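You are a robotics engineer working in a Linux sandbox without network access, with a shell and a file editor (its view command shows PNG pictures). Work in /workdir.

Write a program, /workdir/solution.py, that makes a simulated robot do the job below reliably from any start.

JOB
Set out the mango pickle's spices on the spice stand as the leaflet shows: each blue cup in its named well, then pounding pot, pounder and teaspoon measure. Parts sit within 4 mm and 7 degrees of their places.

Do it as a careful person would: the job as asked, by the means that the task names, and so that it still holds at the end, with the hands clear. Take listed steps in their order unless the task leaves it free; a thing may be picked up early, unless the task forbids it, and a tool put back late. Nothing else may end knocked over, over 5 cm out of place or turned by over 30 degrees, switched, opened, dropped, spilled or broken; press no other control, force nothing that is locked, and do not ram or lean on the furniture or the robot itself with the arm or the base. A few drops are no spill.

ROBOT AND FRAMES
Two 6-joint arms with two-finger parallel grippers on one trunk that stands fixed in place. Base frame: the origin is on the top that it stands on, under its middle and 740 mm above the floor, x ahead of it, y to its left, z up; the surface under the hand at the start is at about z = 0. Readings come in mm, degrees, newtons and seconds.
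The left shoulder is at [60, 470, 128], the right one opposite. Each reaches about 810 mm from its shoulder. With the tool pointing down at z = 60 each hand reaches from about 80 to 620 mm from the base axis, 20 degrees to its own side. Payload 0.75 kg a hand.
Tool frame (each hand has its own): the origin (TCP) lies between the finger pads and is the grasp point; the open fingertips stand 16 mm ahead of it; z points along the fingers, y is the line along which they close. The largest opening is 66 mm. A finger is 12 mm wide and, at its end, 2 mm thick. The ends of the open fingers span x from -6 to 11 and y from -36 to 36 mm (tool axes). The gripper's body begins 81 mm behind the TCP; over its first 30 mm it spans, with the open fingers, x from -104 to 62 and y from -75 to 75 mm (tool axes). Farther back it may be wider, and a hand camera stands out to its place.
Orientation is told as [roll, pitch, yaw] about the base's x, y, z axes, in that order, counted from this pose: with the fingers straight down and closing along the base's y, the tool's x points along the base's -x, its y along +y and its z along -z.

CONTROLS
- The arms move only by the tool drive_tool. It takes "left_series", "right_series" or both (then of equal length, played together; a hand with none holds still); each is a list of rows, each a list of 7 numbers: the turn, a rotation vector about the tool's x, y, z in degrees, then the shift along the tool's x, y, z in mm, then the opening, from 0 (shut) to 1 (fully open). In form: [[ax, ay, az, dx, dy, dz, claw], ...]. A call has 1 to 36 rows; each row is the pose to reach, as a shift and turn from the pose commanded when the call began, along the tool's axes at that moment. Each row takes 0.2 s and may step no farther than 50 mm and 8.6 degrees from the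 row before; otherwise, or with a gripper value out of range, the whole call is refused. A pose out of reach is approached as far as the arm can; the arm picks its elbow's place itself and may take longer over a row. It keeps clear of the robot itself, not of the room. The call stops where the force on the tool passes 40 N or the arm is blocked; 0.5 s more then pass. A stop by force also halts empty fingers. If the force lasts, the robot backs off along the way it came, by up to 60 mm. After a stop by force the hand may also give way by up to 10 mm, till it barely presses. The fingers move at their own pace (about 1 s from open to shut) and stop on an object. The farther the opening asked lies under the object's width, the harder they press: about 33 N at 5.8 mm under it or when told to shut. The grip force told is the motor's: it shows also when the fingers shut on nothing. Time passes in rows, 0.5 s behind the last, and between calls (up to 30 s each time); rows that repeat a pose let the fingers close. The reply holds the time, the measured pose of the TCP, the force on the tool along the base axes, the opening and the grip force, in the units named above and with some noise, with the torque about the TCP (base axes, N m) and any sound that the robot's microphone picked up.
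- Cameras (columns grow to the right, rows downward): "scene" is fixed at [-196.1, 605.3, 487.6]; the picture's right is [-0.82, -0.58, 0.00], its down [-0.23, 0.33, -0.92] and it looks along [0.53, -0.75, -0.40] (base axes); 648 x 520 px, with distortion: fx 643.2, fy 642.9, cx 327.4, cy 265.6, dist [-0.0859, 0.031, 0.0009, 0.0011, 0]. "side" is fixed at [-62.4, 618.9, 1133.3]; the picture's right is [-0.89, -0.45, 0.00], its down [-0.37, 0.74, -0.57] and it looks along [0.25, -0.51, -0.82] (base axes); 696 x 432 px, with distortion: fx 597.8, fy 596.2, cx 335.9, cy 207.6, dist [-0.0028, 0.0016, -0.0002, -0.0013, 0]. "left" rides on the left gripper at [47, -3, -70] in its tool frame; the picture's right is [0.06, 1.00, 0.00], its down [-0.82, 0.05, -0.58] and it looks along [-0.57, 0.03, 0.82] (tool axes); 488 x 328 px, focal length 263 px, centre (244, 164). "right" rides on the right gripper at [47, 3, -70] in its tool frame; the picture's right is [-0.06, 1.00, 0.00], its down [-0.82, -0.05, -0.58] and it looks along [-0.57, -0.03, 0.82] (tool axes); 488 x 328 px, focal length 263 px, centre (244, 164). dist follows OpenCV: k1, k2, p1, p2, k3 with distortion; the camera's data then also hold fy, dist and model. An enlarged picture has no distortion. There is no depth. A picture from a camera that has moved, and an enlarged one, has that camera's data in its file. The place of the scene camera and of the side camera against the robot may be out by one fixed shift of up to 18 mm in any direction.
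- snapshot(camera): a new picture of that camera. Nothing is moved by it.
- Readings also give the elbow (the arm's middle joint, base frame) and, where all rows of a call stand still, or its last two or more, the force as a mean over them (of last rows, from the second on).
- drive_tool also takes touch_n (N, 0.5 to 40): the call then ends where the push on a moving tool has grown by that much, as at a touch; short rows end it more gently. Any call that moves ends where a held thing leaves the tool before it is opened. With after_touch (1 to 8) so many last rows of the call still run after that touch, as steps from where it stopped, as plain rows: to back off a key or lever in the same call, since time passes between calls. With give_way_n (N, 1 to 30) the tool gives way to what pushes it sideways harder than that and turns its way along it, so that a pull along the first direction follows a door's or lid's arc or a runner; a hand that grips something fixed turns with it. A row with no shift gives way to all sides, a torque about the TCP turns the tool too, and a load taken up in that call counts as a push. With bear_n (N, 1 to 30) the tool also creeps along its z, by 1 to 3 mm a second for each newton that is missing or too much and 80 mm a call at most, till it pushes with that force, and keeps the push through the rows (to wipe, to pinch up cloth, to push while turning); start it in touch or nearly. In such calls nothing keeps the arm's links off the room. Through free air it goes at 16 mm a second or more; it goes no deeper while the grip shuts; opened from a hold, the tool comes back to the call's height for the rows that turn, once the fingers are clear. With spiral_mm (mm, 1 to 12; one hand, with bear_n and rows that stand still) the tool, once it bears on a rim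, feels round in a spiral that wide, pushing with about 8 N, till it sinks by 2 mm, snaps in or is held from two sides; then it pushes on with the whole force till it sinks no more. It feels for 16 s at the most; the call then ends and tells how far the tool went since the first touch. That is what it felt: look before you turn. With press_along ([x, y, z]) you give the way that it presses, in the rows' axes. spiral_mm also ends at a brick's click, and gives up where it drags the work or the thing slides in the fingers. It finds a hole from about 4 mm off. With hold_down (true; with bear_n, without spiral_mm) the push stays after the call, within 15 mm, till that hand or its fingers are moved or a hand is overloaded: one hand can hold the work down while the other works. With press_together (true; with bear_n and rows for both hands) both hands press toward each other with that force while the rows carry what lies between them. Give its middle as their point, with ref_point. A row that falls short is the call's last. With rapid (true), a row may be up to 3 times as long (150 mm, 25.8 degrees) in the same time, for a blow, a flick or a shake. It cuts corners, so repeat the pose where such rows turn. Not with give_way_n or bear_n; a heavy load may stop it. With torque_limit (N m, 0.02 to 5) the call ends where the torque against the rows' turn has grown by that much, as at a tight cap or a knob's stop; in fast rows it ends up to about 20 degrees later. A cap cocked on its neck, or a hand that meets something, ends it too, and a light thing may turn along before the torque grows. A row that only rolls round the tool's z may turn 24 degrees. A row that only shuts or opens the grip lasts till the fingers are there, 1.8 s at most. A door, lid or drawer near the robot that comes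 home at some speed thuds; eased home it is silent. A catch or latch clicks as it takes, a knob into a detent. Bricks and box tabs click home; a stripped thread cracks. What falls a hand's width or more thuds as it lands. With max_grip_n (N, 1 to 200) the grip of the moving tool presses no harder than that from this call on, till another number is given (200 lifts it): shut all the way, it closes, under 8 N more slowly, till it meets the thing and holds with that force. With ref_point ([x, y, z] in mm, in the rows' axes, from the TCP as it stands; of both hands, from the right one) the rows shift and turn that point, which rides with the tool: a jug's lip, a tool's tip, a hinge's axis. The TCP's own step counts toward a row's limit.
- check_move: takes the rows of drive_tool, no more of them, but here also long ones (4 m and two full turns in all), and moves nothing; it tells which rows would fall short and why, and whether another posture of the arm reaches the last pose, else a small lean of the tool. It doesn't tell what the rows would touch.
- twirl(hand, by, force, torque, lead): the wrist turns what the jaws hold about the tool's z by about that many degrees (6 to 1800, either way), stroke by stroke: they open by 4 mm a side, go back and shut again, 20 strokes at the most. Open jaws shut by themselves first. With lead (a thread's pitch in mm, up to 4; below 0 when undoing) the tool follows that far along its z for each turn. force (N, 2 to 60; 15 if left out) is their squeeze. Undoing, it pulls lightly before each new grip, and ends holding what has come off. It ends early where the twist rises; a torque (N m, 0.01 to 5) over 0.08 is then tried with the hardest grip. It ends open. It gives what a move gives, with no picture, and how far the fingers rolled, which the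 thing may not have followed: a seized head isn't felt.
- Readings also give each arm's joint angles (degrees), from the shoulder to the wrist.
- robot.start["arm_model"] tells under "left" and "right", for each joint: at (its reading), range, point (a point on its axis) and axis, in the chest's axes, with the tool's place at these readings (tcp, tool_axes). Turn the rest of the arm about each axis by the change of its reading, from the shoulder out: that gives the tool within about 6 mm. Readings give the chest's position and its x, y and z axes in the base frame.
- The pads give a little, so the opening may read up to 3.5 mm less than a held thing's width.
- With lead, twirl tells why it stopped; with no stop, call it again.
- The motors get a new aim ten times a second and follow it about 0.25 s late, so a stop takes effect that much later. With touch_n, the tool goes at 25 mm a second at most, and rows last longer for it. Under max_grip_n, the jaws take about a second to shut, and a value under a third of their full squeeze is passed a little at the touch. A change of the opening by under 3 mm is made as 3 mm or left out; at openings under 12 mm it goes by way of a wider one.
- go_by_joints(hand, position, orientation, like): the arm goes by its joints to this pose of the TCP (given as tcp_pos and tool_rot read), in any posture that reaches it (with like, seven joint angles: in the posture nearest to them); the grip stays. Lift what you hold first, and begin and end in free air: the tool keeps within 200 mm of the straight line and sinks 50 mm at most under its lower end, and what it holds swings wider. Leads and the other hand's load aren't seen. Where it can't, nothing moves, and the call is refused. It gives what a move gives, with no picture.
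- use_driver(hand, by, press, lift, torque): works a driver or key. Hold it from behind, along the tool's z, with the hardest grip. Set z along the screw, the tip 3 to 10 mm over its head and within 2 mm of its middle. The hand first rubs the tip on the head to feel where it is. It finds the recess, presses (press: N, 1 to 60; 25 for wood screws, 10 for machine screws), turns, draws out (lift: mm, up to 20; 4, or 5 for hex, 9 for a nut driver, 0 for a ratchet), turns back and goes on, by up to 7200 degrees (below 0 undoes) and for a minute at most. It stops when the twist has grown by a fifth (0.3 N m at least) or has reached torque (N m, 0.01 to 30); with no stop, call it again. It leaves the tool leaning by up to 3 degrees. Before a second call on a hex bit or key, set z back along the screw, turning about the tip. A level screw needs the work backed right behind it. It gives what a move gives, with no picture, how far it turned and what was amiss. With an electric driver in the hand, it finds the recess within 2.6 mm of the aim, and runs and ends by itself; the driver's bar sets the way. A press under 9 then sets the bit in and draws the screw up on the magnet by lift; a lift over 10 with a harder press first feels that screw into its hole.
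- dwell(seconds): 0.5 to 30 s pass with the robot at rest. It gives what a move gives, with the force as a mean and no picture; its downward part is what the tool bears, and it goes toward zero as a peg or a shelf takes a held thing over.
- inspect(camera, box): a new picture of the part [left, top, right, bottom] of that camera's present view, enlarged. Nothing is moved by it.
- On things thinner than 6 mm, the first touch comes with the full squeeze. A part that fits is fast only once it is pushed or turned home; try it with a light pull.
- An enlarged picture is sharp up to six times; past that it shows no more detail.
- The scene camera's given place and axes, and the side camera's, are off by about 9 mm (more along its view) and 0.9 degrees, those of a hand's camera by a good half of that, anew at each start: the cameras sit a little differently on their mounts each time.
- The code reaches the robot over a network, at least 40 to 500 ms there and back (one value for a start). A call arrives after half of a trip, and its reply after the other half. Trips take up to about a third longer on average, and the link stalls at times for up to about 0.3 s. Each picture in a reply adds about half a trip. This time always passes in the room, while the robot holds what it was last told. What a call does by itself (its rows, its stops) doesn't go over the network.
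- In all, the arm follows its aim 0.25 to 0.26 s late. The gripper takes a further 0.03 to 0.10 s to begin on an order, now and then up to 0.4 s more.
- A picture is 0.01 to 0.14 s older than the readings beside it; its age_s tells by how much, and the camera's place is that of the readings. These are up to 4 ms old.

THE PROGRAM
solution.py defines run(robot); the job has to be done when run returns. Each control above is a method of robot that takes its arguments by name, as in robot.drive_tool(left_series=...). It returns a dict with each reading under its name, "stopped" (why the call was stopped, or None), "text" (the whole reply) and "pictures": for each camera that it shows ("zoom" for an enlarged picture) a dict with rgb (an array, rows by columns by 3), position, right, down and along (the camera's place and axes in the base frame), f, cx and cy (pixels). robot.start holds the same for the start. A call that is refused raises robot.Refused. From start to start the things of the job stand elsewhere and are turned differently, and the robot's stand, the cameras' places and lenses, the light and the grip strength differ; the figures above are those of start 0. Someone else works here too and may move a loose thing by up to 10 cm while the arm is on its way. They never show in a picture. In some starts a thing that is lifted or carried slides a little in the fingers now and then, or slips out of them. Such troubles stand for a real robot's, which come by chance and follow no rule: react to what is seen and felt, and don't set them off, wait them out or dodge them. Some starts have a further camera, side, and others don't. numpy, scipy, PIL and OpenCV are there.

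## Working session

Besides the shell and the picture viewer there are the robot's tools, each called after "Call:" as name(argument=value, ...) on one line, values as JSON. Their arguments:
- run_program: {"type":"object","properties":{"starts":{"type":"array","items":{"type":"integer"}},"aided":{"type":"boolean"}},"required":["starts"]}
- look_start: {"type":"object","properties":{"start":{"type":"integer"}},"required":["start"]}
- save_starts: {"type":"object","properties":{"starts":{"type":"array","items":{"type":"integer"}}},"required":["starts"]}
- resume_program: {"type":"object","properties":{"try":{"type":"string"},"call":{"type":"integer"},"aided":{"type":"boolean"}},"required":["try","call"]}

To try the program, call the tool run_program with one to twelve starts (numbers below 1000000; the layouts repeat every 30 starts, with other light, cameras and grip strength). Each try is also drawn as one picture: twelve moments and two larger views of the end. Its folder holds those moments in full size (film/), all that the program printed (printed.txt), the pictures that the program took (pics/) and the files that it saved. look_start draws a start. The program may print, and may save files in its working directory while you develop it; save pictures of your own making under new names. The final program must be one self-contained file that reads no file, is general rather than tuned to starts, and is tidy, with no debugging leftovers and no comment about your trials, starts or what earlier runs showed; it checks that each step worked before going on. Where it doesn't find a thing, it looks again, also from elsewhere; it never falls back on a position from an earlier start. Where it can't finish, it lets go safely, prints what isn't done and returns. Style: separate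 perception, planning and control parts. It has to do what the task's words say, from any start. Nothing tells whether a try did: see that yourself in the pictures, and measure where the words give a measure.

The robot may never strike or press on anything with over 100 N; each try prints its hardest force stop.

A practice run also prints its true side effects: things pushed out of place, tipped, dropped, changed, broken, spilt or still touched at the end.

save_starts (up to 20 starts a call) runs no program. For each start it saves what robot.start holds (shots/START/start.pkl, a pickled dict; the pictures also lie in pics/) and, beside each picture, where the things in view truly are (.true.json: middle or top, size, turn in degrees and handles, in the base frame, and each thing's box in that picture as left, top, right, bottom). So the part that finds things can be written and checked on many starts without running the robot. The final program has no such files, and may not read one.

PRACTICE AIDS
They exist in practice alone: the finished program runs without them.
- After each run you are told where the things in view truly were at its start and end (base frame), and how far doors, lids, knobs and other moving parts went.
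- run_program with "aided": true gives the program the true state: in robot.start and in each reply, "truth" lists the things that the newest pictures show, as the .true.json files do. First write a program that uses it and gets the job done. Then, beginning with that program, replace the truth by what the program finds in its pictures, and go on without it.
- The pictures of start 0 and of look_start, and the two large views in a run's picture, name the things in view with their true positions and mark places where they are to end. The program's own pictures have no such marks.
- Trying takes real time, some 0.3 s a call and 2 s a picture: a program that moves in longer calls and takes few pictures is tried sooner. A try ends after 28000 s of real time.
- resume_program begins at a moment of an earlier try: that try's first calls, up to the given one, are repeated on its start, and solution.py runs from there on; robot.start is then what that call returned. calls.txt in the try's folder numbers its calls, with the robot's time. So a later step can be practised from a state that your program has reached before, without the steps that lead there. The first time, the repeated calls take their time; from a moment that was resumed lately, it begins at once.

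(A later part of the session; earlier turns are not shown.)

View /workdir/view/a.jpg

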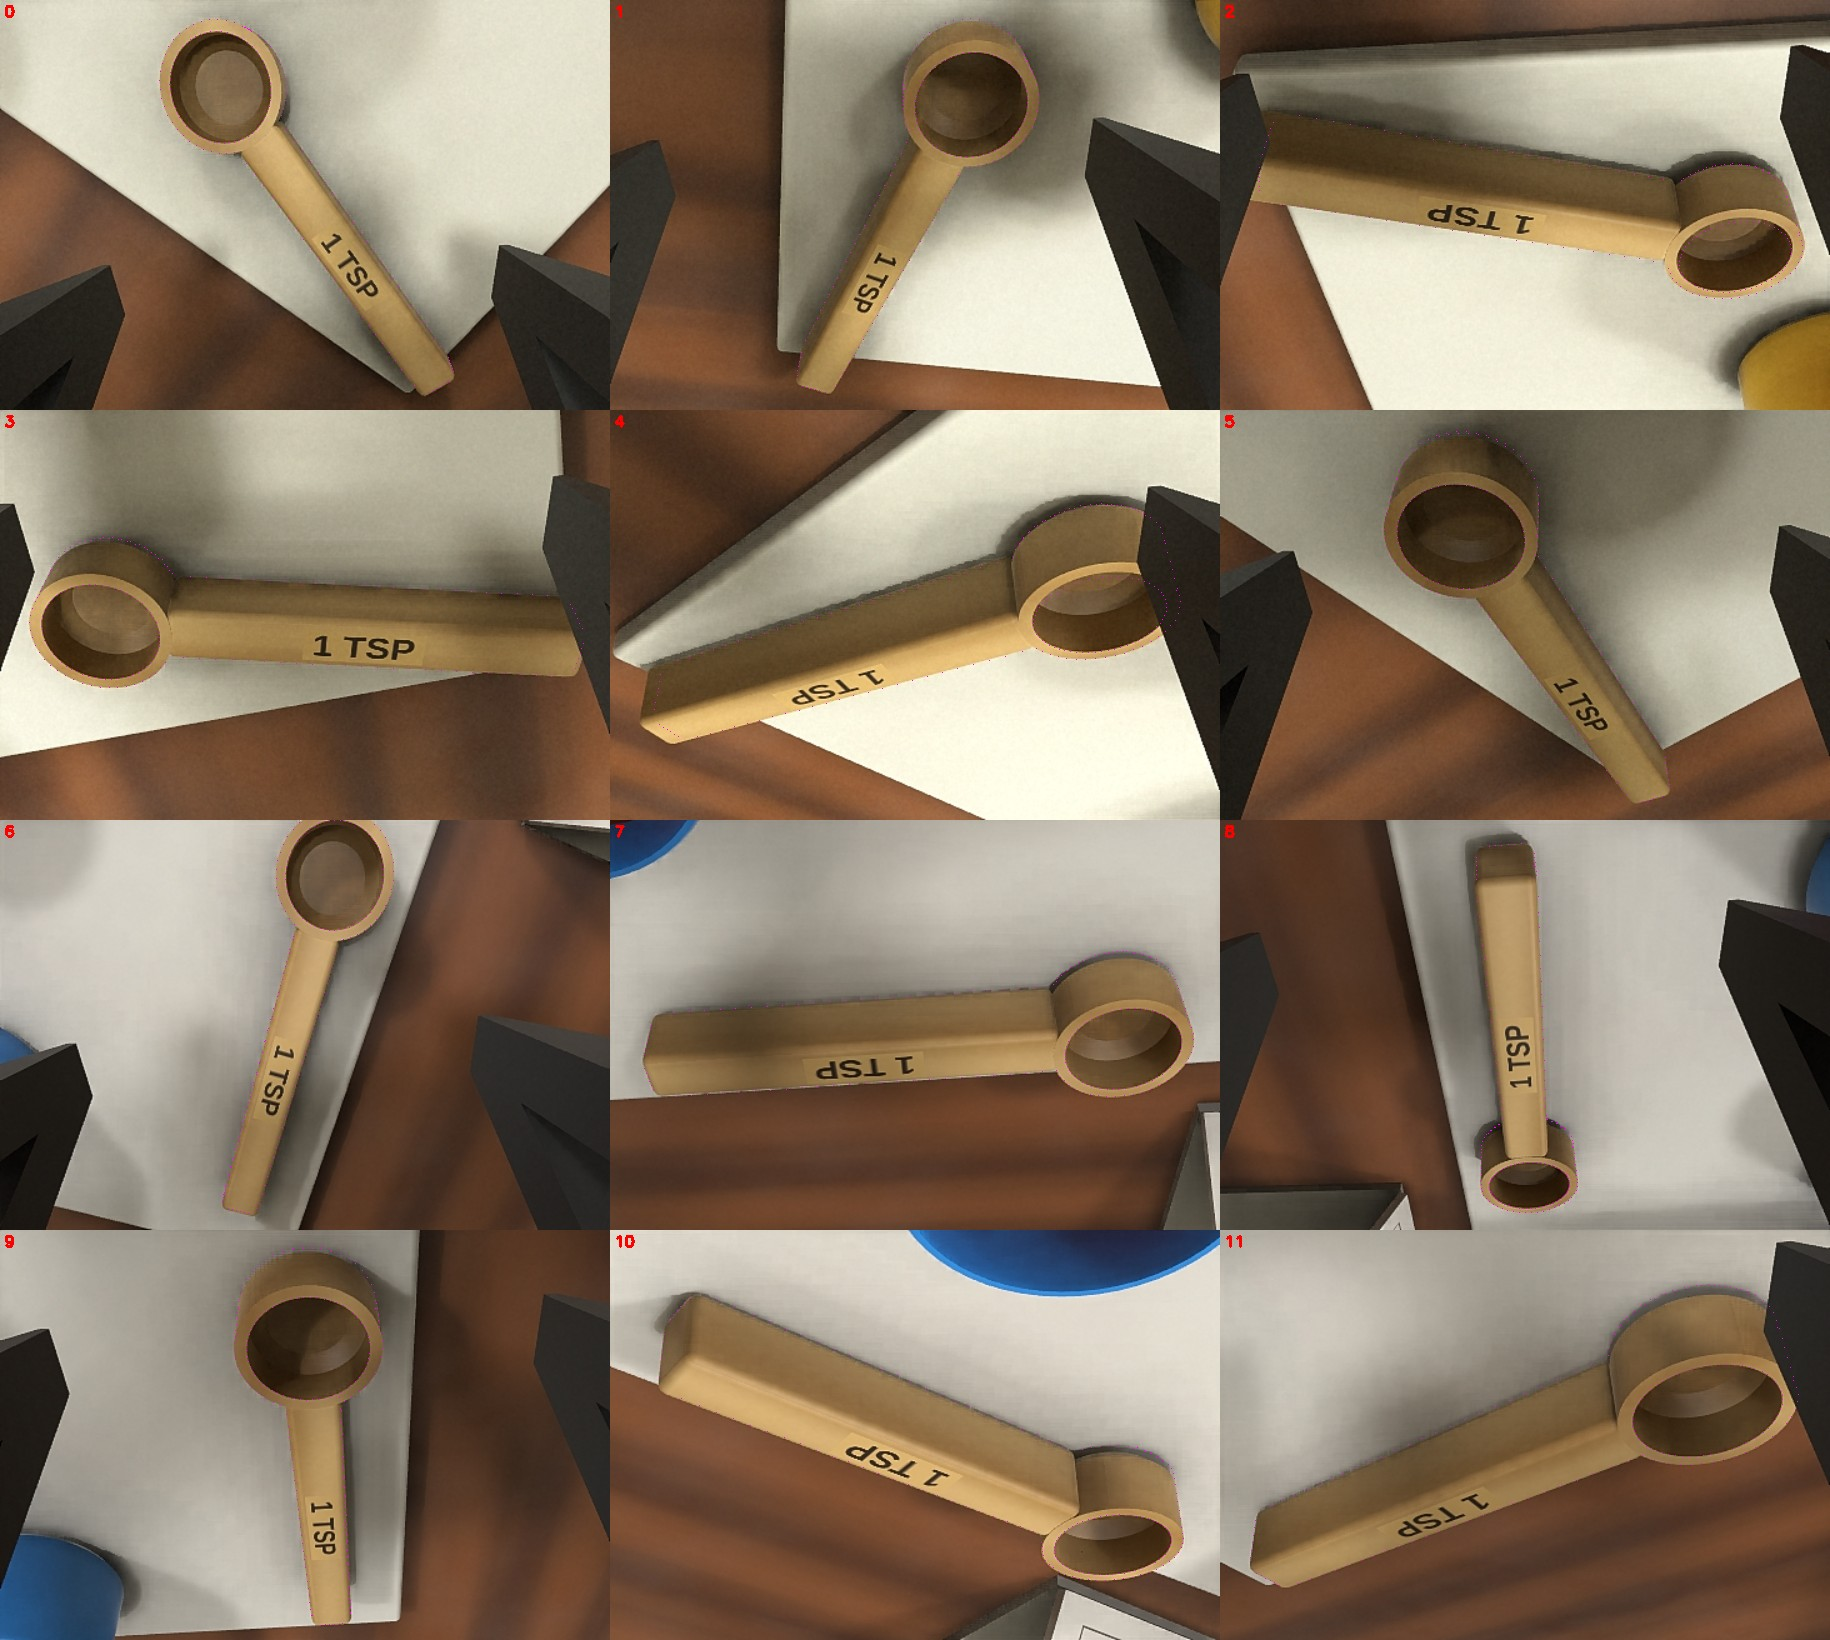

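```bash
cd /workdir && wc -l src/*.py && cat src/a_model.py
```

```text
  323 src/a_model.py
   89 src/b_calib.py
  235 src/c1_view.py
  179 src/c2_parts.py
  175 src/c3_scene.py
  207 src/d_plan.py
  126 src/e_control.py
  215 src/f_job.py
 1549 total
"""Set out the mango pickle's spices on the spice stand.

The hand cameras do all the seeing. The stand serves as a calibration target, so that
parts and hands are known in the *table frame*: origin on the table under the stand's
middle, x towards the stand's back, y to the left, z up. Lengths are mm, angles radians.

The file has five parts: models, calibration, perception, planning and control; the job
that ties them together comes last.
"""
import itertools
from dataclasses import dataclass, field

import cv2
import numpy as np
from scipy.ndimage import maximum_filter1d
from scipy.optimize import linear_sum_assignment
from scipy.spatial.transform import Rotation

# ======================================================================================
# Models: rigid motions, the robot, the stand and the parts
# ======================================================================================

DEG = np.pi / 180
DOWN = np.diag([-1.0, 1.0, -1.0])  # the tool's axes with the fingers straight down
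inv = np.linalg.inv
norm = np.linalg.norm


def rigid(rotation=np.eye(3), position=(0, 0, 0)):
    """4x4 poses from rotations and positions; either may be a stack."""
    rotation, position = np.asarray(rotation, float), np.asarray(position, float)
    pose = np.zeros(np.broadcast_shapes(rotation.shape[:-2], position.shape[:-1]) + (4, 4))
    pose[..., :3, :3], pose[..., :3, 3], pose[..., 3, 3] = rotation, position, 1
    return pose


def turn(axis, angle):
    """Rotation matrices about axis 0, 1 or 2."""
    angle = np.asarray(angle, float)
    i, j = (axis + 1) % 3, (axis + 2) % 3
    rotation = np.zeros(angle.shape + (3, 3))
    rotation[..., axis, axis] = 1
    rotation[..., i, i] = rotation[..., j, j] = np.cos(angle)
    rotation[..., j, i], rotation[..., i, j] = np.sin(angle), -np.sin(angle)
    return rotation


def from_twist(twist):
    """Poses from (rotation vector, shift)."""
    twist = np.asarray(twist, float)
    return rigid(Rotation.from_rotvec(twist[..., :3]).as_matrix(), twist[..., 3:])


def to_twist(pose):
    return np.concatenate([Rotation.from_matrix(pose[..., :3, :3]).as_rotvec(), pose[..., :3, 3]], -1)


def carry(pose, points):
    """Points (n, 3) as each of the poses places them."""
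    return np.asarray(points, float) @ np.swapaxes(pose[..., :3, :3], -1, -2) + pose[..., None, :3, 3]


def shifted(pose, shift):
    return rigid(position=shift) @ pose


def wrap(angle):
    return (angle + np.pi) % (2 * np.pi) - np.pi


def upright(position, yaw=0.0):
    return rigid(turn(2, yaw), position)


def yaw_of(pose):
    return np.arctan2(pose[..., 1, 0], pose[..., 0, 0])


def lean_of(pose):
    """The angle between a part's axis and the vertical."""
    return np.arccos(np.clip(pose[..., 2, 2], -1, 1))


def tool_pose(position, yaw, pitch=0.0, roll=0.0):
    return rigid(turn(2, yaw) @ turn(1, pitch) @ turn(0, roll) @ DOWN, position)


def tool_angles(pose):
    """Yaw, pitch and roll of a tool pose."""
    return Rotation.from_matrix(pose[..., :3, :3] @ DOWN).as_euler("ZYX")


def ring(centre, radius, count):
    """Points and anticlockwise tangents of a level circle."""
    angle = np.arange(count) * 2 * np.pi / count
    cos, sin, zero = np.cos(angle), np.sin(angle), np.zeros(count)
    return np.asarray(centre) + radius * np.c_[cos, sin, zero], np.c_[-sin, cos, zero]


def line(start, end, count):
    """Points and tangents of a segment, without its ends."""
    start, end = np.asarray(start, float), np.asarray(end, float)
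    share = np.arange(1, count + 1)[:, None] / (count + 1)
    return start + share * (end - start), np.tile((end - start) / norm(end - start), (count, 1))


def join(pieces):
    """Concatenate tuples of arrays column by column."""
    return tuple(np.concatenate(column) for column in zip(*pieces))


def lattice(*axes):
    return np.array(list(itertools.product(*axes)), float)


# ---- The arms ------------------------------------------------------------------------

HANDS = ("left", "right")
SIDE = {"left": 1, "right": -1}
SHOULDER = {hand: np.array([60.0, 470.0 * side, 128.0]) for hand, side in SIDE.items()}
UPPER_ARM, FOREARM, HAND_LENGTH = np.array([60.0, 0.0, 300.0]), 300.0, 200.0
WRIST_TO_TOOL = np.array([[0.0, 0.0, 1.0], [0.0, 1.0, 0.0], [-1.0, 0.0, 0.0]])
FULL_OPENING = 66.0
PAD = np.array([2.0, 0.0, 8.0])  # midway between the pads, where they bite, tool frame
FINGERTIP = np.array([3.0, 0.0, 16.0])  # midway between the fingers' ends, tool frame


def forward_kinematics(hand, joints):
    """The tool's pose in the base frame for six joint angles, counted as on the right arm."""
    q = np.moveaxis(np.asarray(joints), -1, 0)
    upper = turn(2, q[0]) @ turn(1, q[1])
    fore = upper @ turn(1, q[2] - np.pi / 2)
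    axes = fore @ turn(0, q[3]) @ turn(1, q[4]) @ turn(0, q[5]) @ WRIST_TO_TOOL
    wrist = SHOULDER[hand] + upper @ UPPER_ARM + FOREARM * fore[..., 0]
    return rigid(axes, wrist + HAND_LENGTH * axes[..., 2])


def wrist_from_shoulder(hand, pose):
    return pose[..., :3, 3] - HAND_LENGTH * pose[..., :3, 2] - SHOULDER[hand]


def drawn_in(hand, pose, span):
    """The pose moved level towards the shoulder, if need be, till the wrist is within this span."""
    wrist = wrist_from_shoulder(hand, pose)
    share = min(np.sqrt(span ** 2 - wrist[2] ** 2) / norm(wrist[:2]), 1)
    return shifted(pose, (*(share - 1) * wrist[:2], 0))


def inverse_kinematics(hand, pose):
    """The elbow-up joint angles for tool poses in the base frame."""
    wrist = wrist_from_shoulder(hand, pose)
    upper, crook = norm(UPPER_ARM), np.arctan2(UPPER_ARM[0], UPPER_ARM[2])
    span = np.clip(norm(wrist, axis=-1), 20, upper + FOREARM - 0.01)
    waist = np.arctan2(wrist[..., 1], wrist[..., 0])
    shoulder = (np.arctan2(norm(wrist[..., :2], axis=-1), wrist[..., 2]) - crook
                - np.arccos((upper ** 2 + span ** 2 - FOREARM ** 2) / (2 * upper * span)))
    elbow = np.pi + crook - np.arccos((upper ** 2 + FOREARM ** 2 - span ** 2) / (2 * upper * FOREARM))
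    fore = turn(2, waist) @ turn(1, shoulder + elbow - np.pi / 2)
    rest = np.swapaxes(fore, -1, -2) @ pose[..., :3, :3] @ WRIST_TO_TOOL.T
    return np.stack([waist, shoulder, elbow, np.arctan2(rest[..., 1, 0], -rest[..., 2, 0]),
                     np.arccos(np.clip(rest[..., 0, 0], -1, 1)),
                     np.arctan2(rest[..., 0, 1], rest[..., 0, 2])], -1)


def gravity_load(joints):
    """The weight's torque on each joint, in rough proportion."""
    q = np.moveaxis(np.asarray(joints), -1, 0)
    dip = q[1] + q[2] - np.pi / 2
    wrist = 0.25 * (np.cos(dip) * np.cos(q[4]) - np.sin(dip) * np.sin(q[4]) * np.cos(q[3]))
    elbow = 0.6 * np.cos(dip) + wrist
    return np.stack([0 * dip, np.sin(q[1] + 0.2) + elbow, elbow, 0 * dip, wrist, 0 * dip], -1)


# A finger's cross-sections: z, its span in x, its span in y beyond half the opening.
FINGER_SECTIONS = np.array([[16, -2, 8.2, 0, 2.3], [-14, -12.7, 14.3, 3, 14.8], [-33, -20, 19, 5, 23],
                            [-42, -28, 27, 6, 26], [-52, -28, 27, 6, 26], [-70, -20, 20, 6, 26]])


def finger_corners(opening, side, depths):
    """Corners of one finger's cross-sections at these tool z."""
    table = FINGER_SECTIONS[::-1]
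    back, front, inner, outer = (np.interp(depths, table[:, 0], table[:, k]) for k in range(1, 5))
    return np.concatenate([np.c_[x, side * (opening / 2 + y), depths]
                           for x in (back, (back + front) / 2, front) for y in (inner, outer)])


# ---- The stand -----------------------------------------------------------------------

SPICES = ("turmeric", "chilli", "hing", "mustard", "salt")
ORDER = SPICES + ("pot", "pounder", "spoon")  # the leaflet's steps
BOARD_TOP, STAND_TOP = 8.0, 40.0
BOARD_HALF, STAND_HALF = np.array([120.0, 330.0]), np.array([102.0, 134.0])
WELL_FLOOR, HOLE_FLOOR, PEG_TOP = 30.0, 18.0, 50.0
POT_WELL, POUNDER_HOLE = np.array([-32.0, 0.0]), np.array([-78.0, 78.0])
SPOKE = {name: (2 - k) * 42 * DEG for k, name in enumerate(SPICES)}
WELLS = {name: POT_WELL + 96 * np.array([np.cos(a), np.sin(a)]) for name, a in SPOKE.items()}
PEGS = lattice((-87.5, -68.5), (-117, -57))
PEG_HALF = np.array([2.5, 5.0])
WOOD, WHITE = np.array([160.0, 100.0, 60.0]), np.array([215.0, 215.0, 212.0])
LABEL_COLOUR = dict(zip(SPICES, np.array([[235.0, 195, 70], [205, 80, 60], [225, 222, 180],
                                          [70, 65, 45], [235, 235, 235]])))

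# Where each part's foot belongs. A cup's label lies on its -x side, the spoon's bowl on its +x side.
PLACES = {name: upright([*WELLS[name], WELL_FLOOR]) for name in SPICES}
PLACES["pot"] = upright([*POT_WELL, WELL_FLOOR])
PLACES["pounder"] = upright([*POUNDER_HOLE, HOLE_FLOOR])
PLACES["spoon"] = upright([-78.0, -66.5, STAND_TOP], 90 * DEG)


def rectangle(half, z):
    """Corners of a level rectangle about the origin, anticlockwise."""
    return np.c_[np.array([[-1, -1], [1, -1], [1, 1], [-1, 1]]) * half, np.full(4, z)]


def label_corners(name):
    spoke = upright([*POT_WELL, 0], SPOKE[name])
    return carry(spoke, rectangle((6.55, 20.1), STAND_TOP) + [59.3, 0, 0])


# ---- The parts -----------------------------------------------------------------------

class Turned:
    """A solid of revolution standing on the origin, given by (radius, height) pairs."""

    def __init__(self, profile, material=None, bore=0.0):
        self.radii, self.heights = np.array(profile, float).T
        self.radius, self.height = self.radii.max(), self.heights[-1]
        self.material, self.hollow = material, bore
        self.skin = np.concatenate([ring((0, 0, z), r, 16)[0] for r, z in profile])
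        # points that show the part's material (weight above zero) or its contents (below zero)
        if bore:
            points = np.vstack([ring((0, 0, self.height), bore + 0.5, 24)[0], ring((0, 0, self.height - 3), 10, 6)[0]])
            self.probes = points, np.repeat([1.0, -1.0], [24, 6])
        else:
            heights = np.linspace(0.25, 0.95, 4) * self.height
            points = np.vstack([ring((0, 0, z), np.interp(z, self.heights, self.radii) - 1, 10)[0] for z in heights])
            self.probes = points, np.ones(len(points))

    def distance(self, points):
        """Roughly how far points lie outside the solid; negative inside."""
        z = points[..., 2]
        radial = norm(points[..., :2], axis=-1) - np.interp(z, self.heights, self.radii)
        return corner_distance(radial, np.maximum(-z, z - self.height))

    def creases(self, eye):
        """Points and tangents that may lie on the outline as seen from the eye."""
        pieces = [ring((0, 0, z), r, int(2.4 * r) + 12) for r, z in zip(self.radii, self.heights)]
        bearing, reach = np.arctan2(eye[1], eye[0]), max(norm(eye[:2]), 1e-6)
        for r0, r1, z0, z1 in zip(self.radii, self.radii[1:], self.heights, self.heights[1:]):
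            cosine = (r0 - (z0 - eye[2]) * (r1 - r0) / (z1 - z0)) / reach
            if abs(cosine) < 1 and z1 - z0 > 4:
                for angle in bearing + np.arccos(cosine) * np.array([-1, 1]):
                    cos, sin = np.cos(angle), np.sin(angle)
                    pieces.append(line((r0 * cos, r0 * sin, z0), (r1 * cos, r1 * sin, z1), int((z1 - z0) / 2.5)))
        return join(pieces)

    def mouth(self):
        """The inner edge of the rim."""
        return ring((0, 0, self.height), self.hollow, 60)

    def hulls(self):
        """Convex pieces that together cover the solid."""
        return [self.skin[k:k + 32] for k in range(0, len(self.skin) - 16, 16)]


class Spoon:
    """The teaspoon measure, lying along x about its middle with the bowl at +x."""
    BOWL = Turned([(14.2, 0), (15, 1), (15, 14)], bore=12.3)
    BOWL_AT = np.array([44.5, 0.0, 0.0])
    HANDLE_AT, HANDLE_HALF, ROUNDING = np.array([-14.0, 0.0, 8.0]), np.array([45.5, 6.0, 8.0]), 2.0
    radius, height, material, hollow = 60.0, 16.0, "pale wood", 0.0

    def __init__(self):
        self.handle = self.HANDLE_AT + lattice(*[(-1, 1)] * 3) * self.HANDLE_HALF
        self.skin = np.vstack([self.BOWL.skin + self.BOWL_AT,
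                               self.HANDLE_AT + lattice(np.linspace(-1, 1, 8), (-1, 1), (-1, 1)) * self.HANDLE_HALF])
        points = np.vstack([lattice(np.linspace(-56, 22, 5), (-4, 4), (14,)), ring(self.BOWL_AT + [0, 0, 13], 13, 8)[0],
                            lattice((-50, -10), (-17, 17), (7,))])
        self.probes = points, np.repeat([1.0, -1.0], [18, 4])

    def distance(self, points):
        return np.minimum(self.BOWL.distance(points - self.BOWL_AT),
                          box_distance(points - self.HANDLE_AT, self.HANDLE_HALF - self.ROUNDING) - self.ROUNDING)

    def creases(self, eye):
        points, tangents = self.BOWL.creases(eye - self.BOWL_AT)
        pieces = [(points + self.BOWL_AT, tangents)]
        core = self.HANDLE_AT + lattice(*[(-1, 1)] * 3) * (self.HANDLE_HALF - self.ROUNDING)
        for start, end in itertools.combinations(core, 2):
            if np.count_nonzero(start != end) == 1:
                across = np.cross(end - start, eye - start)
                across *= self.ROUNDING / (norm(across) + 1e-9)
                pieces += [line(start + k * across, end + k * across, 24 if start[0] != end[0] else 6) for k in (-1, 1)]
        return join(pieces)

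    def mouth(self):
        points, tangents = self.BOWL.mouth()
        return points + self.BOWL_AT, tangents

    def hulls(self):
        return [self.BOWL.skin + self.BOWL_AT, self.handle]


def corner_distance(first, second):
    """Distance to the meet of two half spaces at right angles, from the distance to each."""
    return np.hypot(np.maximum(first, 0), np.maximum(second, 0)) + np.minimum(np.maximum(first, second), 0)


def box_distance(points, half):
    beyond = np.abs(points) - half
    return norm(np.maximum(beyond, 0), axis=-1) + np.minimum(beyond.max(-1), 0)


CUP = Turned([(23.4, 0), (24.85, 1.5), (24.85, 35.8)], "blue", bore=23.2)
POT = Turned([(26, 0), (27, 1), (27, 12.5), (25.2, 17), (25.2, 40), (27.9, 48.8), (27.2, 50)], "brass")
POUNDER = Turned([(7, 0), (11, 4), (11, 23), (7, 39.5), (6.9, 87), (9.5, 93), (9.5, 101.8), (5.8, 106)], "brass")
HOLDER = Turned([(20, 0), (20, 20)])  # the pounder's socket on the work board
SPOON = Spoon()

# How each is held: the point between the pads, the width there, and the squeeze in N.
GRASPS = {CUP: ((0, 0, 25.5), 50.0, 18.0), POT: ((0, 0, 42), 55.0, 33.0),
          POUNDER: ((0, 0, 96), 19.0, 33.0), SPOON: ((-15, 0, 11), 12.0, 18.0)}
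SHAPES = {**dict.fromkeys(SPICES, CUP), "pot": POT, "pounder": POUNDER, "spoon": SPOON}
```

```bash
cd /workdir && cat src/b_calib.py src/c1_view.py
```

```text
# ======================================================================================
# Calibration: where the hands and their cameras truly are
# ======================================================================================

class Calibration:
    """A Kalman filter over the stand's place and the errors in both arms' readings."""
    ARM_SPREAD = {"joints": np.array([1.0, 0.7, 0.7, 3.0, 3.0, 3.0]) * DEG,
                  "flex": np.array([0.01, 0.5, 0.7, 0.01, 1.5, 0.01]) * DEG,
                  "base": np.array([5.0, 5.0, 4.0]),
                  "mount": np.r_[[0.5 * DEG] * 3, 5.0, 4.0, 6.0],
                  "local": np.r_[[0.15 * DEG] * 3, 0.7, 0.7, 0.9]}
    LOCAL_RANGE = 15 * DEG  # joint travel over which the local error is renewed

    def __init__(self, mounts):
        self.nominal_mount = mounts
        self.slots, spread = {"stand": slice(0, 3)}, [300.0, 300.0, 30 * DEG]
        for hand, (key, values) in itertools.product(HANDS, self.ARM_SPREAD.items()):
            self.slots[hand, key] = slice(len(spread), len(spread) + len(values))
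            spread += list(values)
        self.spread = np.array(spread)
        self.state, self.covariance = np.zeros(len(spread)), np.diag(self.spread ** 2)
        self.posture = {}

    def stand(self, state=None):
        """The table frame in the base frame."""
        x, y, yaw = (self.state if state is None else state)[self.slots["stand"]]
        return upright((x, y, 0), yaw)

    def seed_stand(self, pose):
        self.state[self.slots["stand"]] = *pose[:2, 3], yaw_of(pose)

    def mount(self, hand, state=None):
        """The camera in the tool frame."""
        state = self.state if state is None else state
        return self.nominal_mount[hand] @ from_twist(state[self.slots[hand, "mount"]])

    def tool(self, hand, reading, state=None):
        """The tool's true pose in the table frame for a pose as the robot reads it."""
        state = self.state if state is None else state
        offsets, flex, base, local = (state[self.slots[hand, key]] for key in ("joints", "flex", "base", "local"))
        joints = inverse_kinematics(hand, reading)
        pose = forward_kinematics(hand, joints + offsets + flex * gravity_load(joints))
        pose = rigid(from_twist(local)[:3, :3] @ pose[..., :3, :3], pose[..., :3, 3] + base + local[3:])
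        return inv(self.stand(state)) @ pose

    def camera(self, hand, reading, state=None):
        return self.tool(hand, reading, state) @ self.mount(hand, state)

    def reading_for(self, hand, pose):
        """What the robot has to read for the tool to be truly at this pose."""
        reading = self.stand() @ pose
        for _ in range(4):
            reading = reading @ inv(self.tool(hand, reading)) @ pose
        return reading

    def note_posture(self, hand, reading):
        """Let the local error fade as the arm leaves the posture where it was measured."""
        joints = inverse_kinematics(hand, reading)
        travel = norm((joints - self.posture.get(hand, joints)) * [1, 1, 1, 0.5, 0.5, 0.3])
        self.posture[hand] = joints
        keep = np.ones(len(self.state))
        keep[self.slots[hand, "local"]] = np.exp(-travel / self.LOCAL_RANGE)
        self.state *= keep
        self.covariance = self.covariance * np.outer(keep, keep) + np.diag((1 - keep ** 2) * self.spread ** 2)

    def _linearise(self, predict, state):
        pose, steps = predict(state), 1e-4 * self.spread
        moved = np.array([predict(state + step) for step in np.diag(steps)])
        return pose, to_twist(inv(pose) @ moved).T / steps

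    def expect(self, predict):
        """The pose that predict(state) gives at present, and its information matrix."""
        pose, jacobian = self._linearise(predict, self.state)
        return pose, inv(jacobian @ self.covariance @ jacobian.T + np.eye(6) * 1e-9)

    def update(self, predict, fit):
        """Take in a fit of the pose that predict(state) models."""
        state = self.state
        for _ in range(3):
            pose, jacobian = self._linearise(predict, state)
            prior = jacobian @ self.covariance @ jacobian.T
            gain = self.covariance @ jacobian.T @ inv(np.eye(6) + fit.information @ prior)
            miss = to_twist(inv(fit.pose) @ pose) + jacobian @ (self.state - state)
            state = self.state - gain @ (fit.information @ miss + fit.gradient)
        self.state = state
        self.covariance = self.covariance - gain @ fit.information @ jacobian @ self.covariance
        self.covariance = (self.covariance + self.covariance.T) / 2


# ======================================================================================
# Perception: fitting the models to the hand cameras' pictures
# ======================================================================================

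class View:
    """One picture of a hand camera, with the readings that go with it."""

    def __init__(self, hand, picture, reading, opening):
        self.hand, self.reading, self.opening = hand, reading, opening
        self.rgb = cv2.GaussianBlur(picture["rgb"].astype(np.float32), (0, 0), 0.6)
        self.focal, self.centre = picture["f"], np.array([picture["cx"], picture["cy"]]) - 0.5
        self.frame = np.pad(np.ones(np.subtract(self.rgb.shape[:2], 4), np.uint8), 2)
        self.free = self.frame  # the pixels that the fingers leave free
        self.pose = None  # the camera in the table frame
        self.tint = self.materials = None

    def project(self, pose, points):
        """Pixels of an object's points, for its pose in the camera's frame."""
        local = carry(pose, points)
        return self.centre + self.focal * local[..., :2] / np.maximum(local[..., 2:], 1.0)

    def pixels(self, points):
        """Pixels of points in the table frame."""
        return self.project(inv(self.pose), points)

    def ground(self, pixels, height):
        """Where the rays through these pixels meet a level plane."""
        rays = np.c_[(pixels - self.centre) / self.focal, np.ones(len(pixels))] @ self.pose[:3, :3].T
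        return self.pose[:3, 3] + rays * (height - self.pose[2, 3]) / np.minimum(rays[:, 2:], -1e-3)

    def cover(self, pose, hulls, margin):
        """The pixels that these convex bodies cover, grown by a margin in mm."""
        mask = np.zeros_like(self.frame)
        for hull in hulls:
            depth = carry(pose, hull)[:, 2]
            if depth.min() > 1:
                outline = cv2.convexHull(self.project(pose, hull).round().astype(np.int32))
                cv2.fillConvexPoly(mask, outline, 1)
                cv2.polylines(mask, [outline], True, 1, 1 + int(2 * margin * self.focal / depth.max()))
        return mask

    def free_of(self, parts, margin=3.0):
        """The pixels that show neither the fingers nor these parts."""
        free = self.free.copy()
        for part in parts:
            free[self.cover(inv(self.pose) @ part.pose, part.shape.hulls(), margin) > 0] = 0
        return free

    def mask_fingers(self, mount):
        hulls = [finger_corners(self.opening, side, FINGER_SECTIONS[k:k + 2, 0])
                 for side in (-1, 1) for k in range(len(FINGER_SECTIONS) - 1)]
        self.free = self.frame & ~self.cover(inv(mount), hulls, 1.0)


def sample(image, pixels, interpolation=cv2.INTER_LINEAR):
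    """An image's values at pixels (..., 2); zero outside it."""
    flat = np.clip(pixels.reshape(-1, 2), -9999, 9999).astype(np.float32)
    grid = np.resize(flat, (len(flat) // 1024 + 1, 1024, 2))
    values = cv2.remap(image, grid, None, interpolation)
    return values.reshape(-1, *image.shape[2:])[:len(flat)].reshape(pixels.shape[:-1] + image.shape[2:])


def shows(mask, pixels):
    return sample(mask, pixels, cv2.INTER_NEAREST) > 0


def edge_set(curve, step=(0, 0, 0), weight=1.0):
    """Model edges: points, tangents, the colour change towards the tangent's right, weights."""
    points, tangents = curve
    return points, tangents, np.tile(np.asarray(step, float), (len(points), 1)), np.full(len(points), weight)


def find_edges(image, pixels, normals, steps, reach):
    """Offset along each normal to the best matching edge, and how clear that edge is (0 to 1)."""
    offsets = np.arange(-reach - 1, reach + 1.01, 0.5)
    probes = pixels[:, None] + offsets[:, None] * normals[:, None]
    sideways = normals[:, None, ::-1] * [1, -1]
    profile = sum(sample(image, probes + k * sideways) for k in (-1, 0, 1)) / 3
    level = np.maximum(profile.mean(1, keepdims=True), 20)
    profile = level * (profile / level) ** 2.2 / 2.2  # undo the camera's gamma
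    slope, offsets = profile[:, 2:] - profile[:, :-2], offsets[1:-1]
    size = norm(steps, axis=1, keepdims=True)
    score = np.where(size > 0, np.einsum("nsc,nc->ns", slope, steps / (size + 1e-9)), norm(slope, axis=2))
    rows, peak = np.arange(len(pixels)), np.argmax((score * np.exp(-0.5 * (offsets / reach) ** 2))[:, 1:-1], 1) + 1
    for _ in range(2):
        uphill = np.argmax([score[rows, peak + k] for k in (-1, 0, 1)], 0) - 1
        peak = np.clip(peak + uphill, 1, len(offsets) - 2)
    before, top, after = (score[rows, peak + k] for k in (-1, 0, 1))
    offset = offsets[peak] + 0.5 * np.clip(0.5 * (before - after) / np.minimum(before - 2 * top + after, -1e-6), -1, 1)
    return offset, np.where((top >= before) & (top >= after) & (top > 5), np.clip(top / 25, 0, 1), 0)


@dataclass
class Fit:
    """A pose in the camera's frame, with what the picture alone tells about it."""
    pose: np.ndarray
    information: np.ndarray
    gradient: np.ndarray
    seen: float  # the summed weight of the model edges in view
    matched: float  # and of those that the picture bears out

    @property
    def support(self):
        return self.matched / max(self.seen, 1.0)


def fit_edges(view, image, free, model, pose, prior, reaches, tolerance=1.0):
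    """Move a model's edges onto the picture's, searching less far each round.

    model(eye) gives the edges to be seen from a point in the model's frame;
    prior is the expected pose with its information matrix.
    """
    fit = Fit(pose, np.zeros((6, 6)), np.zeros(6), 0.0, 0.0)
    for reach in reaches:
        edges = model(inv(pose)[:3, 3])
        pixels = view.project(pose, edges[0])
        normals = (view.project(pose, edges[0] + 0.1 * edges[1]) - pixels)[:, ::-1] * [-1, 1]
        normals /= norm(normals, axis=1, keepdims=True) + 1e-12
        inside = np.all([shows(free, pixels + k * reach * normals) for k in (-1, 0, 1)], 0)
        if inside.sum() < 6:
            continue
        points, steps, weights, normals = edges[0][inside], edges[2][inside], edges[3][inside], normals[inside]
        offsets, clarity = find_edges(image, pixels[inside], normals, steps, reach)
        found = pixels[inside] + offsets[:, None] * normals
        for _ in range(4):
            local = carry(pose, points)
            miss = ((view.project(pose, points) - found) * normals).sum(1)
            pull = np.c_[normals, -(normals * local[:, :2]).sum(1) / local[:, 2]] * view.focal / local[:, 2:]
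            pull = pull @ pose[:3, :3]
            jacobian = np.c_[np.cross(points, pull), pull]
            trust = weights * clarity / (1 + (miss / (0.25 * reach)) ** 2) / (0.3 * reach) ** 2
            fit = Fit(pose, jacobian.T @ (trust[:, None] * jacobian), jacobian.T @ (trust * miss),
                      weights.sum(), weights[(clarity > 0) & (np.abs(miss) < tolerance)].sum())
            gradient = fit.gradient + prior[1] @ to_twist(inv(prior[0]) @ pose)
            pose = pose @ from_twist(-np.linalg.solve(fit.information + prior[1], gradient))
    return fit


# ---- The fingers tell how the camera sits on the hand ---------------------------------

def nominal_mount(picture, reading):
    axes = Rotation.from_matrix(np.transpose([picture["right"], picture["down"], picture["along"]]))
    return inv(reading) @ rigid(axes.as_matrix(), picture["position"])


def fit_fingers(view, prior):
    """The tool's pose in the camera's frame, from the fingers' outlines."""
    outline = [((14.26, 14.8, -14), (8.1, 2.17, 15.95), 14), ((7, 0, 16.2), (-1.75, -0.15, 15.9), 5),
               ((-1.75, -0.15, 15.9), (-16.25, 3.9, -24), 14)]
    pieces = []
    for side, (start, end, count) in itertools.product((-1, 1), outline):
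        points, tangents = line(*((np.array([start, end]) + [0, view.opening / 2, 0]) * [1, side, 1]), count)
        pieces.append(edge_set((points, side * tangents), (1, 1, 1)))
    fits = [fit_edges(view, view.rgb, view.frame, lambda eye: join(pieces), shifted(prior[0], shift), prior,
                      (30, 20, 20, 12, 12, 8, 5, 3, 2)) for shift in lattice((0, -7, 7), (0, -9, 9), (0,))]
    return max(fits, key=lambda fit: fit.matched)


# ---- The stand -----------------------------------------------------------------------

def _printed_edges():
    pieces = [edge_set(ring((*POT_WELL, STAND_TOP), 29.2, 48), weight=0.2),
              edge_set(ring((*POUNDER_HOLE, STAND_TOP), 12.8, 24), weight=0.2)]
    for name in SPICES:
        corners = label_corners(name)
        pieces += [edge_set(line(corners[k], corners[(k + 1) % 4], (4, 13)[k % 2]), WOOD - LABEL_COLOUR[name])
                   for k in range(4)]
        pieces.append(edge_set(ring((*WELLS[name], STAND_TOP), 26.4, 48), weight=0.2))
    return join(pieces)


PRINTED_EDGES = _printed_edges()


def stand_edges(eye):
    """The labels, the wells and the stand's outline against the work board."""
    pieces, corners = [PRINTED_EDGES], rectangle(STAND_HALF, STAND_TOP)
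    for start, end in zip(corners, np.roll(corners, -1, 0)):
        drop = [0, 0, BOARD_TOP - STAND_TOP] if np.cross(end - start, [0, 0, 1]) @ (eye - start) > 0 else 0
        pieces.append(edge_set(line(start + drop, end + drop, 40), WHITE - WOOD, 0.5))
    return join(pieces)


def fit_stand(view, free, pose, prior):
    return fit_edges(view, view.rgb, free, stand_edges, pose, prior, (10, 8, 5, 3, 2, 2))


class StandFinder:
    """Finds the stand in a picture from above, where the camera's pose is only roughly known."""
    CELL = 2.0

    def __init__(self):
        plan = np.full((130, 166, 3), WHITE, np.float32)
        plan[:5] = plan[-5:] = WOOD
        middle = np.array(plan.shape[1::-1]) / 2 - 0.5
        for corners, colour in [(rectangle(STAND_HALF, 0), WOOD)] + [(label_corners(n), LABEL_COLOUR[n]) for n in SPICES]:
            outline = np.round(16 * (corners[:, 1::-1] / self.CELL + middle)).astype(np.int32)
            cv2.fillConvexPoly(plan, outline, colour.tolist(), shift=4)
        self.templates = {}
        for degrees in range(-12, 13, 3):
            turned = cv2.warpAffine(plan, cv2.getRotationMatrix2D(middle, degrees, 1), plan.shape[1::-1],
                                    borderMode=cv2.BORDER_REPLICATE)
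            self.templates[degrees * DEG] = self._contrast(turned, np.ones(plan.shape[:2]))

    def _contrast(self, image, known):
        logs, known = np.log(image + 10), known.astype(np.float32)[..., None]
        layers = np.dstack([logs.mean(2), -2 * np.diff(logs, axis=2)]) * known
        fine, broad = (cv2.GaussianBlur(layers, (0, 0), width / self.CELL)
                       / (cv2.GaussianBlur(known, (0, 0), width / self.CELL)[..., None] + 1e-4) for width in (2.5, 9))
        return np.tanh(4 * (fine - broad) * known)

    def _match(self, view, free, pose, span):
        """The stand's pose in the camera's frame, sought in the plane of its top as pose has it."""
        size = np.array(self.templates[0].shape[:2])
        xs, ys = ((np.arange(n) - (n - 1) / 2) * self.CELL for n in size + 2 * int(span / self.CELL))
        pixels = view.project(pose, np.stack(np.broadcast_arrays(xs[:, None], ys, STAND_TOP), -1))
        plan = self._contrast(sample(view.rgb, pixels), shows(free, pixels))
        scores = np.array([cv2.matchTemplate(plan, template, cv2.TM_CCORR) for template in self.templates.values()])
        best, *cell = np.unravel_index(scores.argmax(), scores.shape)
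        shift = (cell - (np.array(scores.shape[1:]) - 1) / 2) * self.CELL
        return pose @ upright((*shift, 0), list(self.templates)[best])

    def find(self, view, free, pose, span):
        """The best fit within span of the expected pose, or None."""
        best, loose = None, np.diag([100.0] * 3 + [1e-3] * 3)
        for lean in sorted(lattice((0, 4, -4), (0, 4, -4), (0,)), key=norm):
            start = self._match(view, free, from_twist(np.r_[lean * DEG, 0, 0, 0]) @ pose, span)
            fit = fit_stand(view, free, start, (start, loose))
            if fit.matched > 70 and fit.support > (best.support if best else 0.55):
                best = fit
                if best.support > 0.7:
                    break
        return best
```

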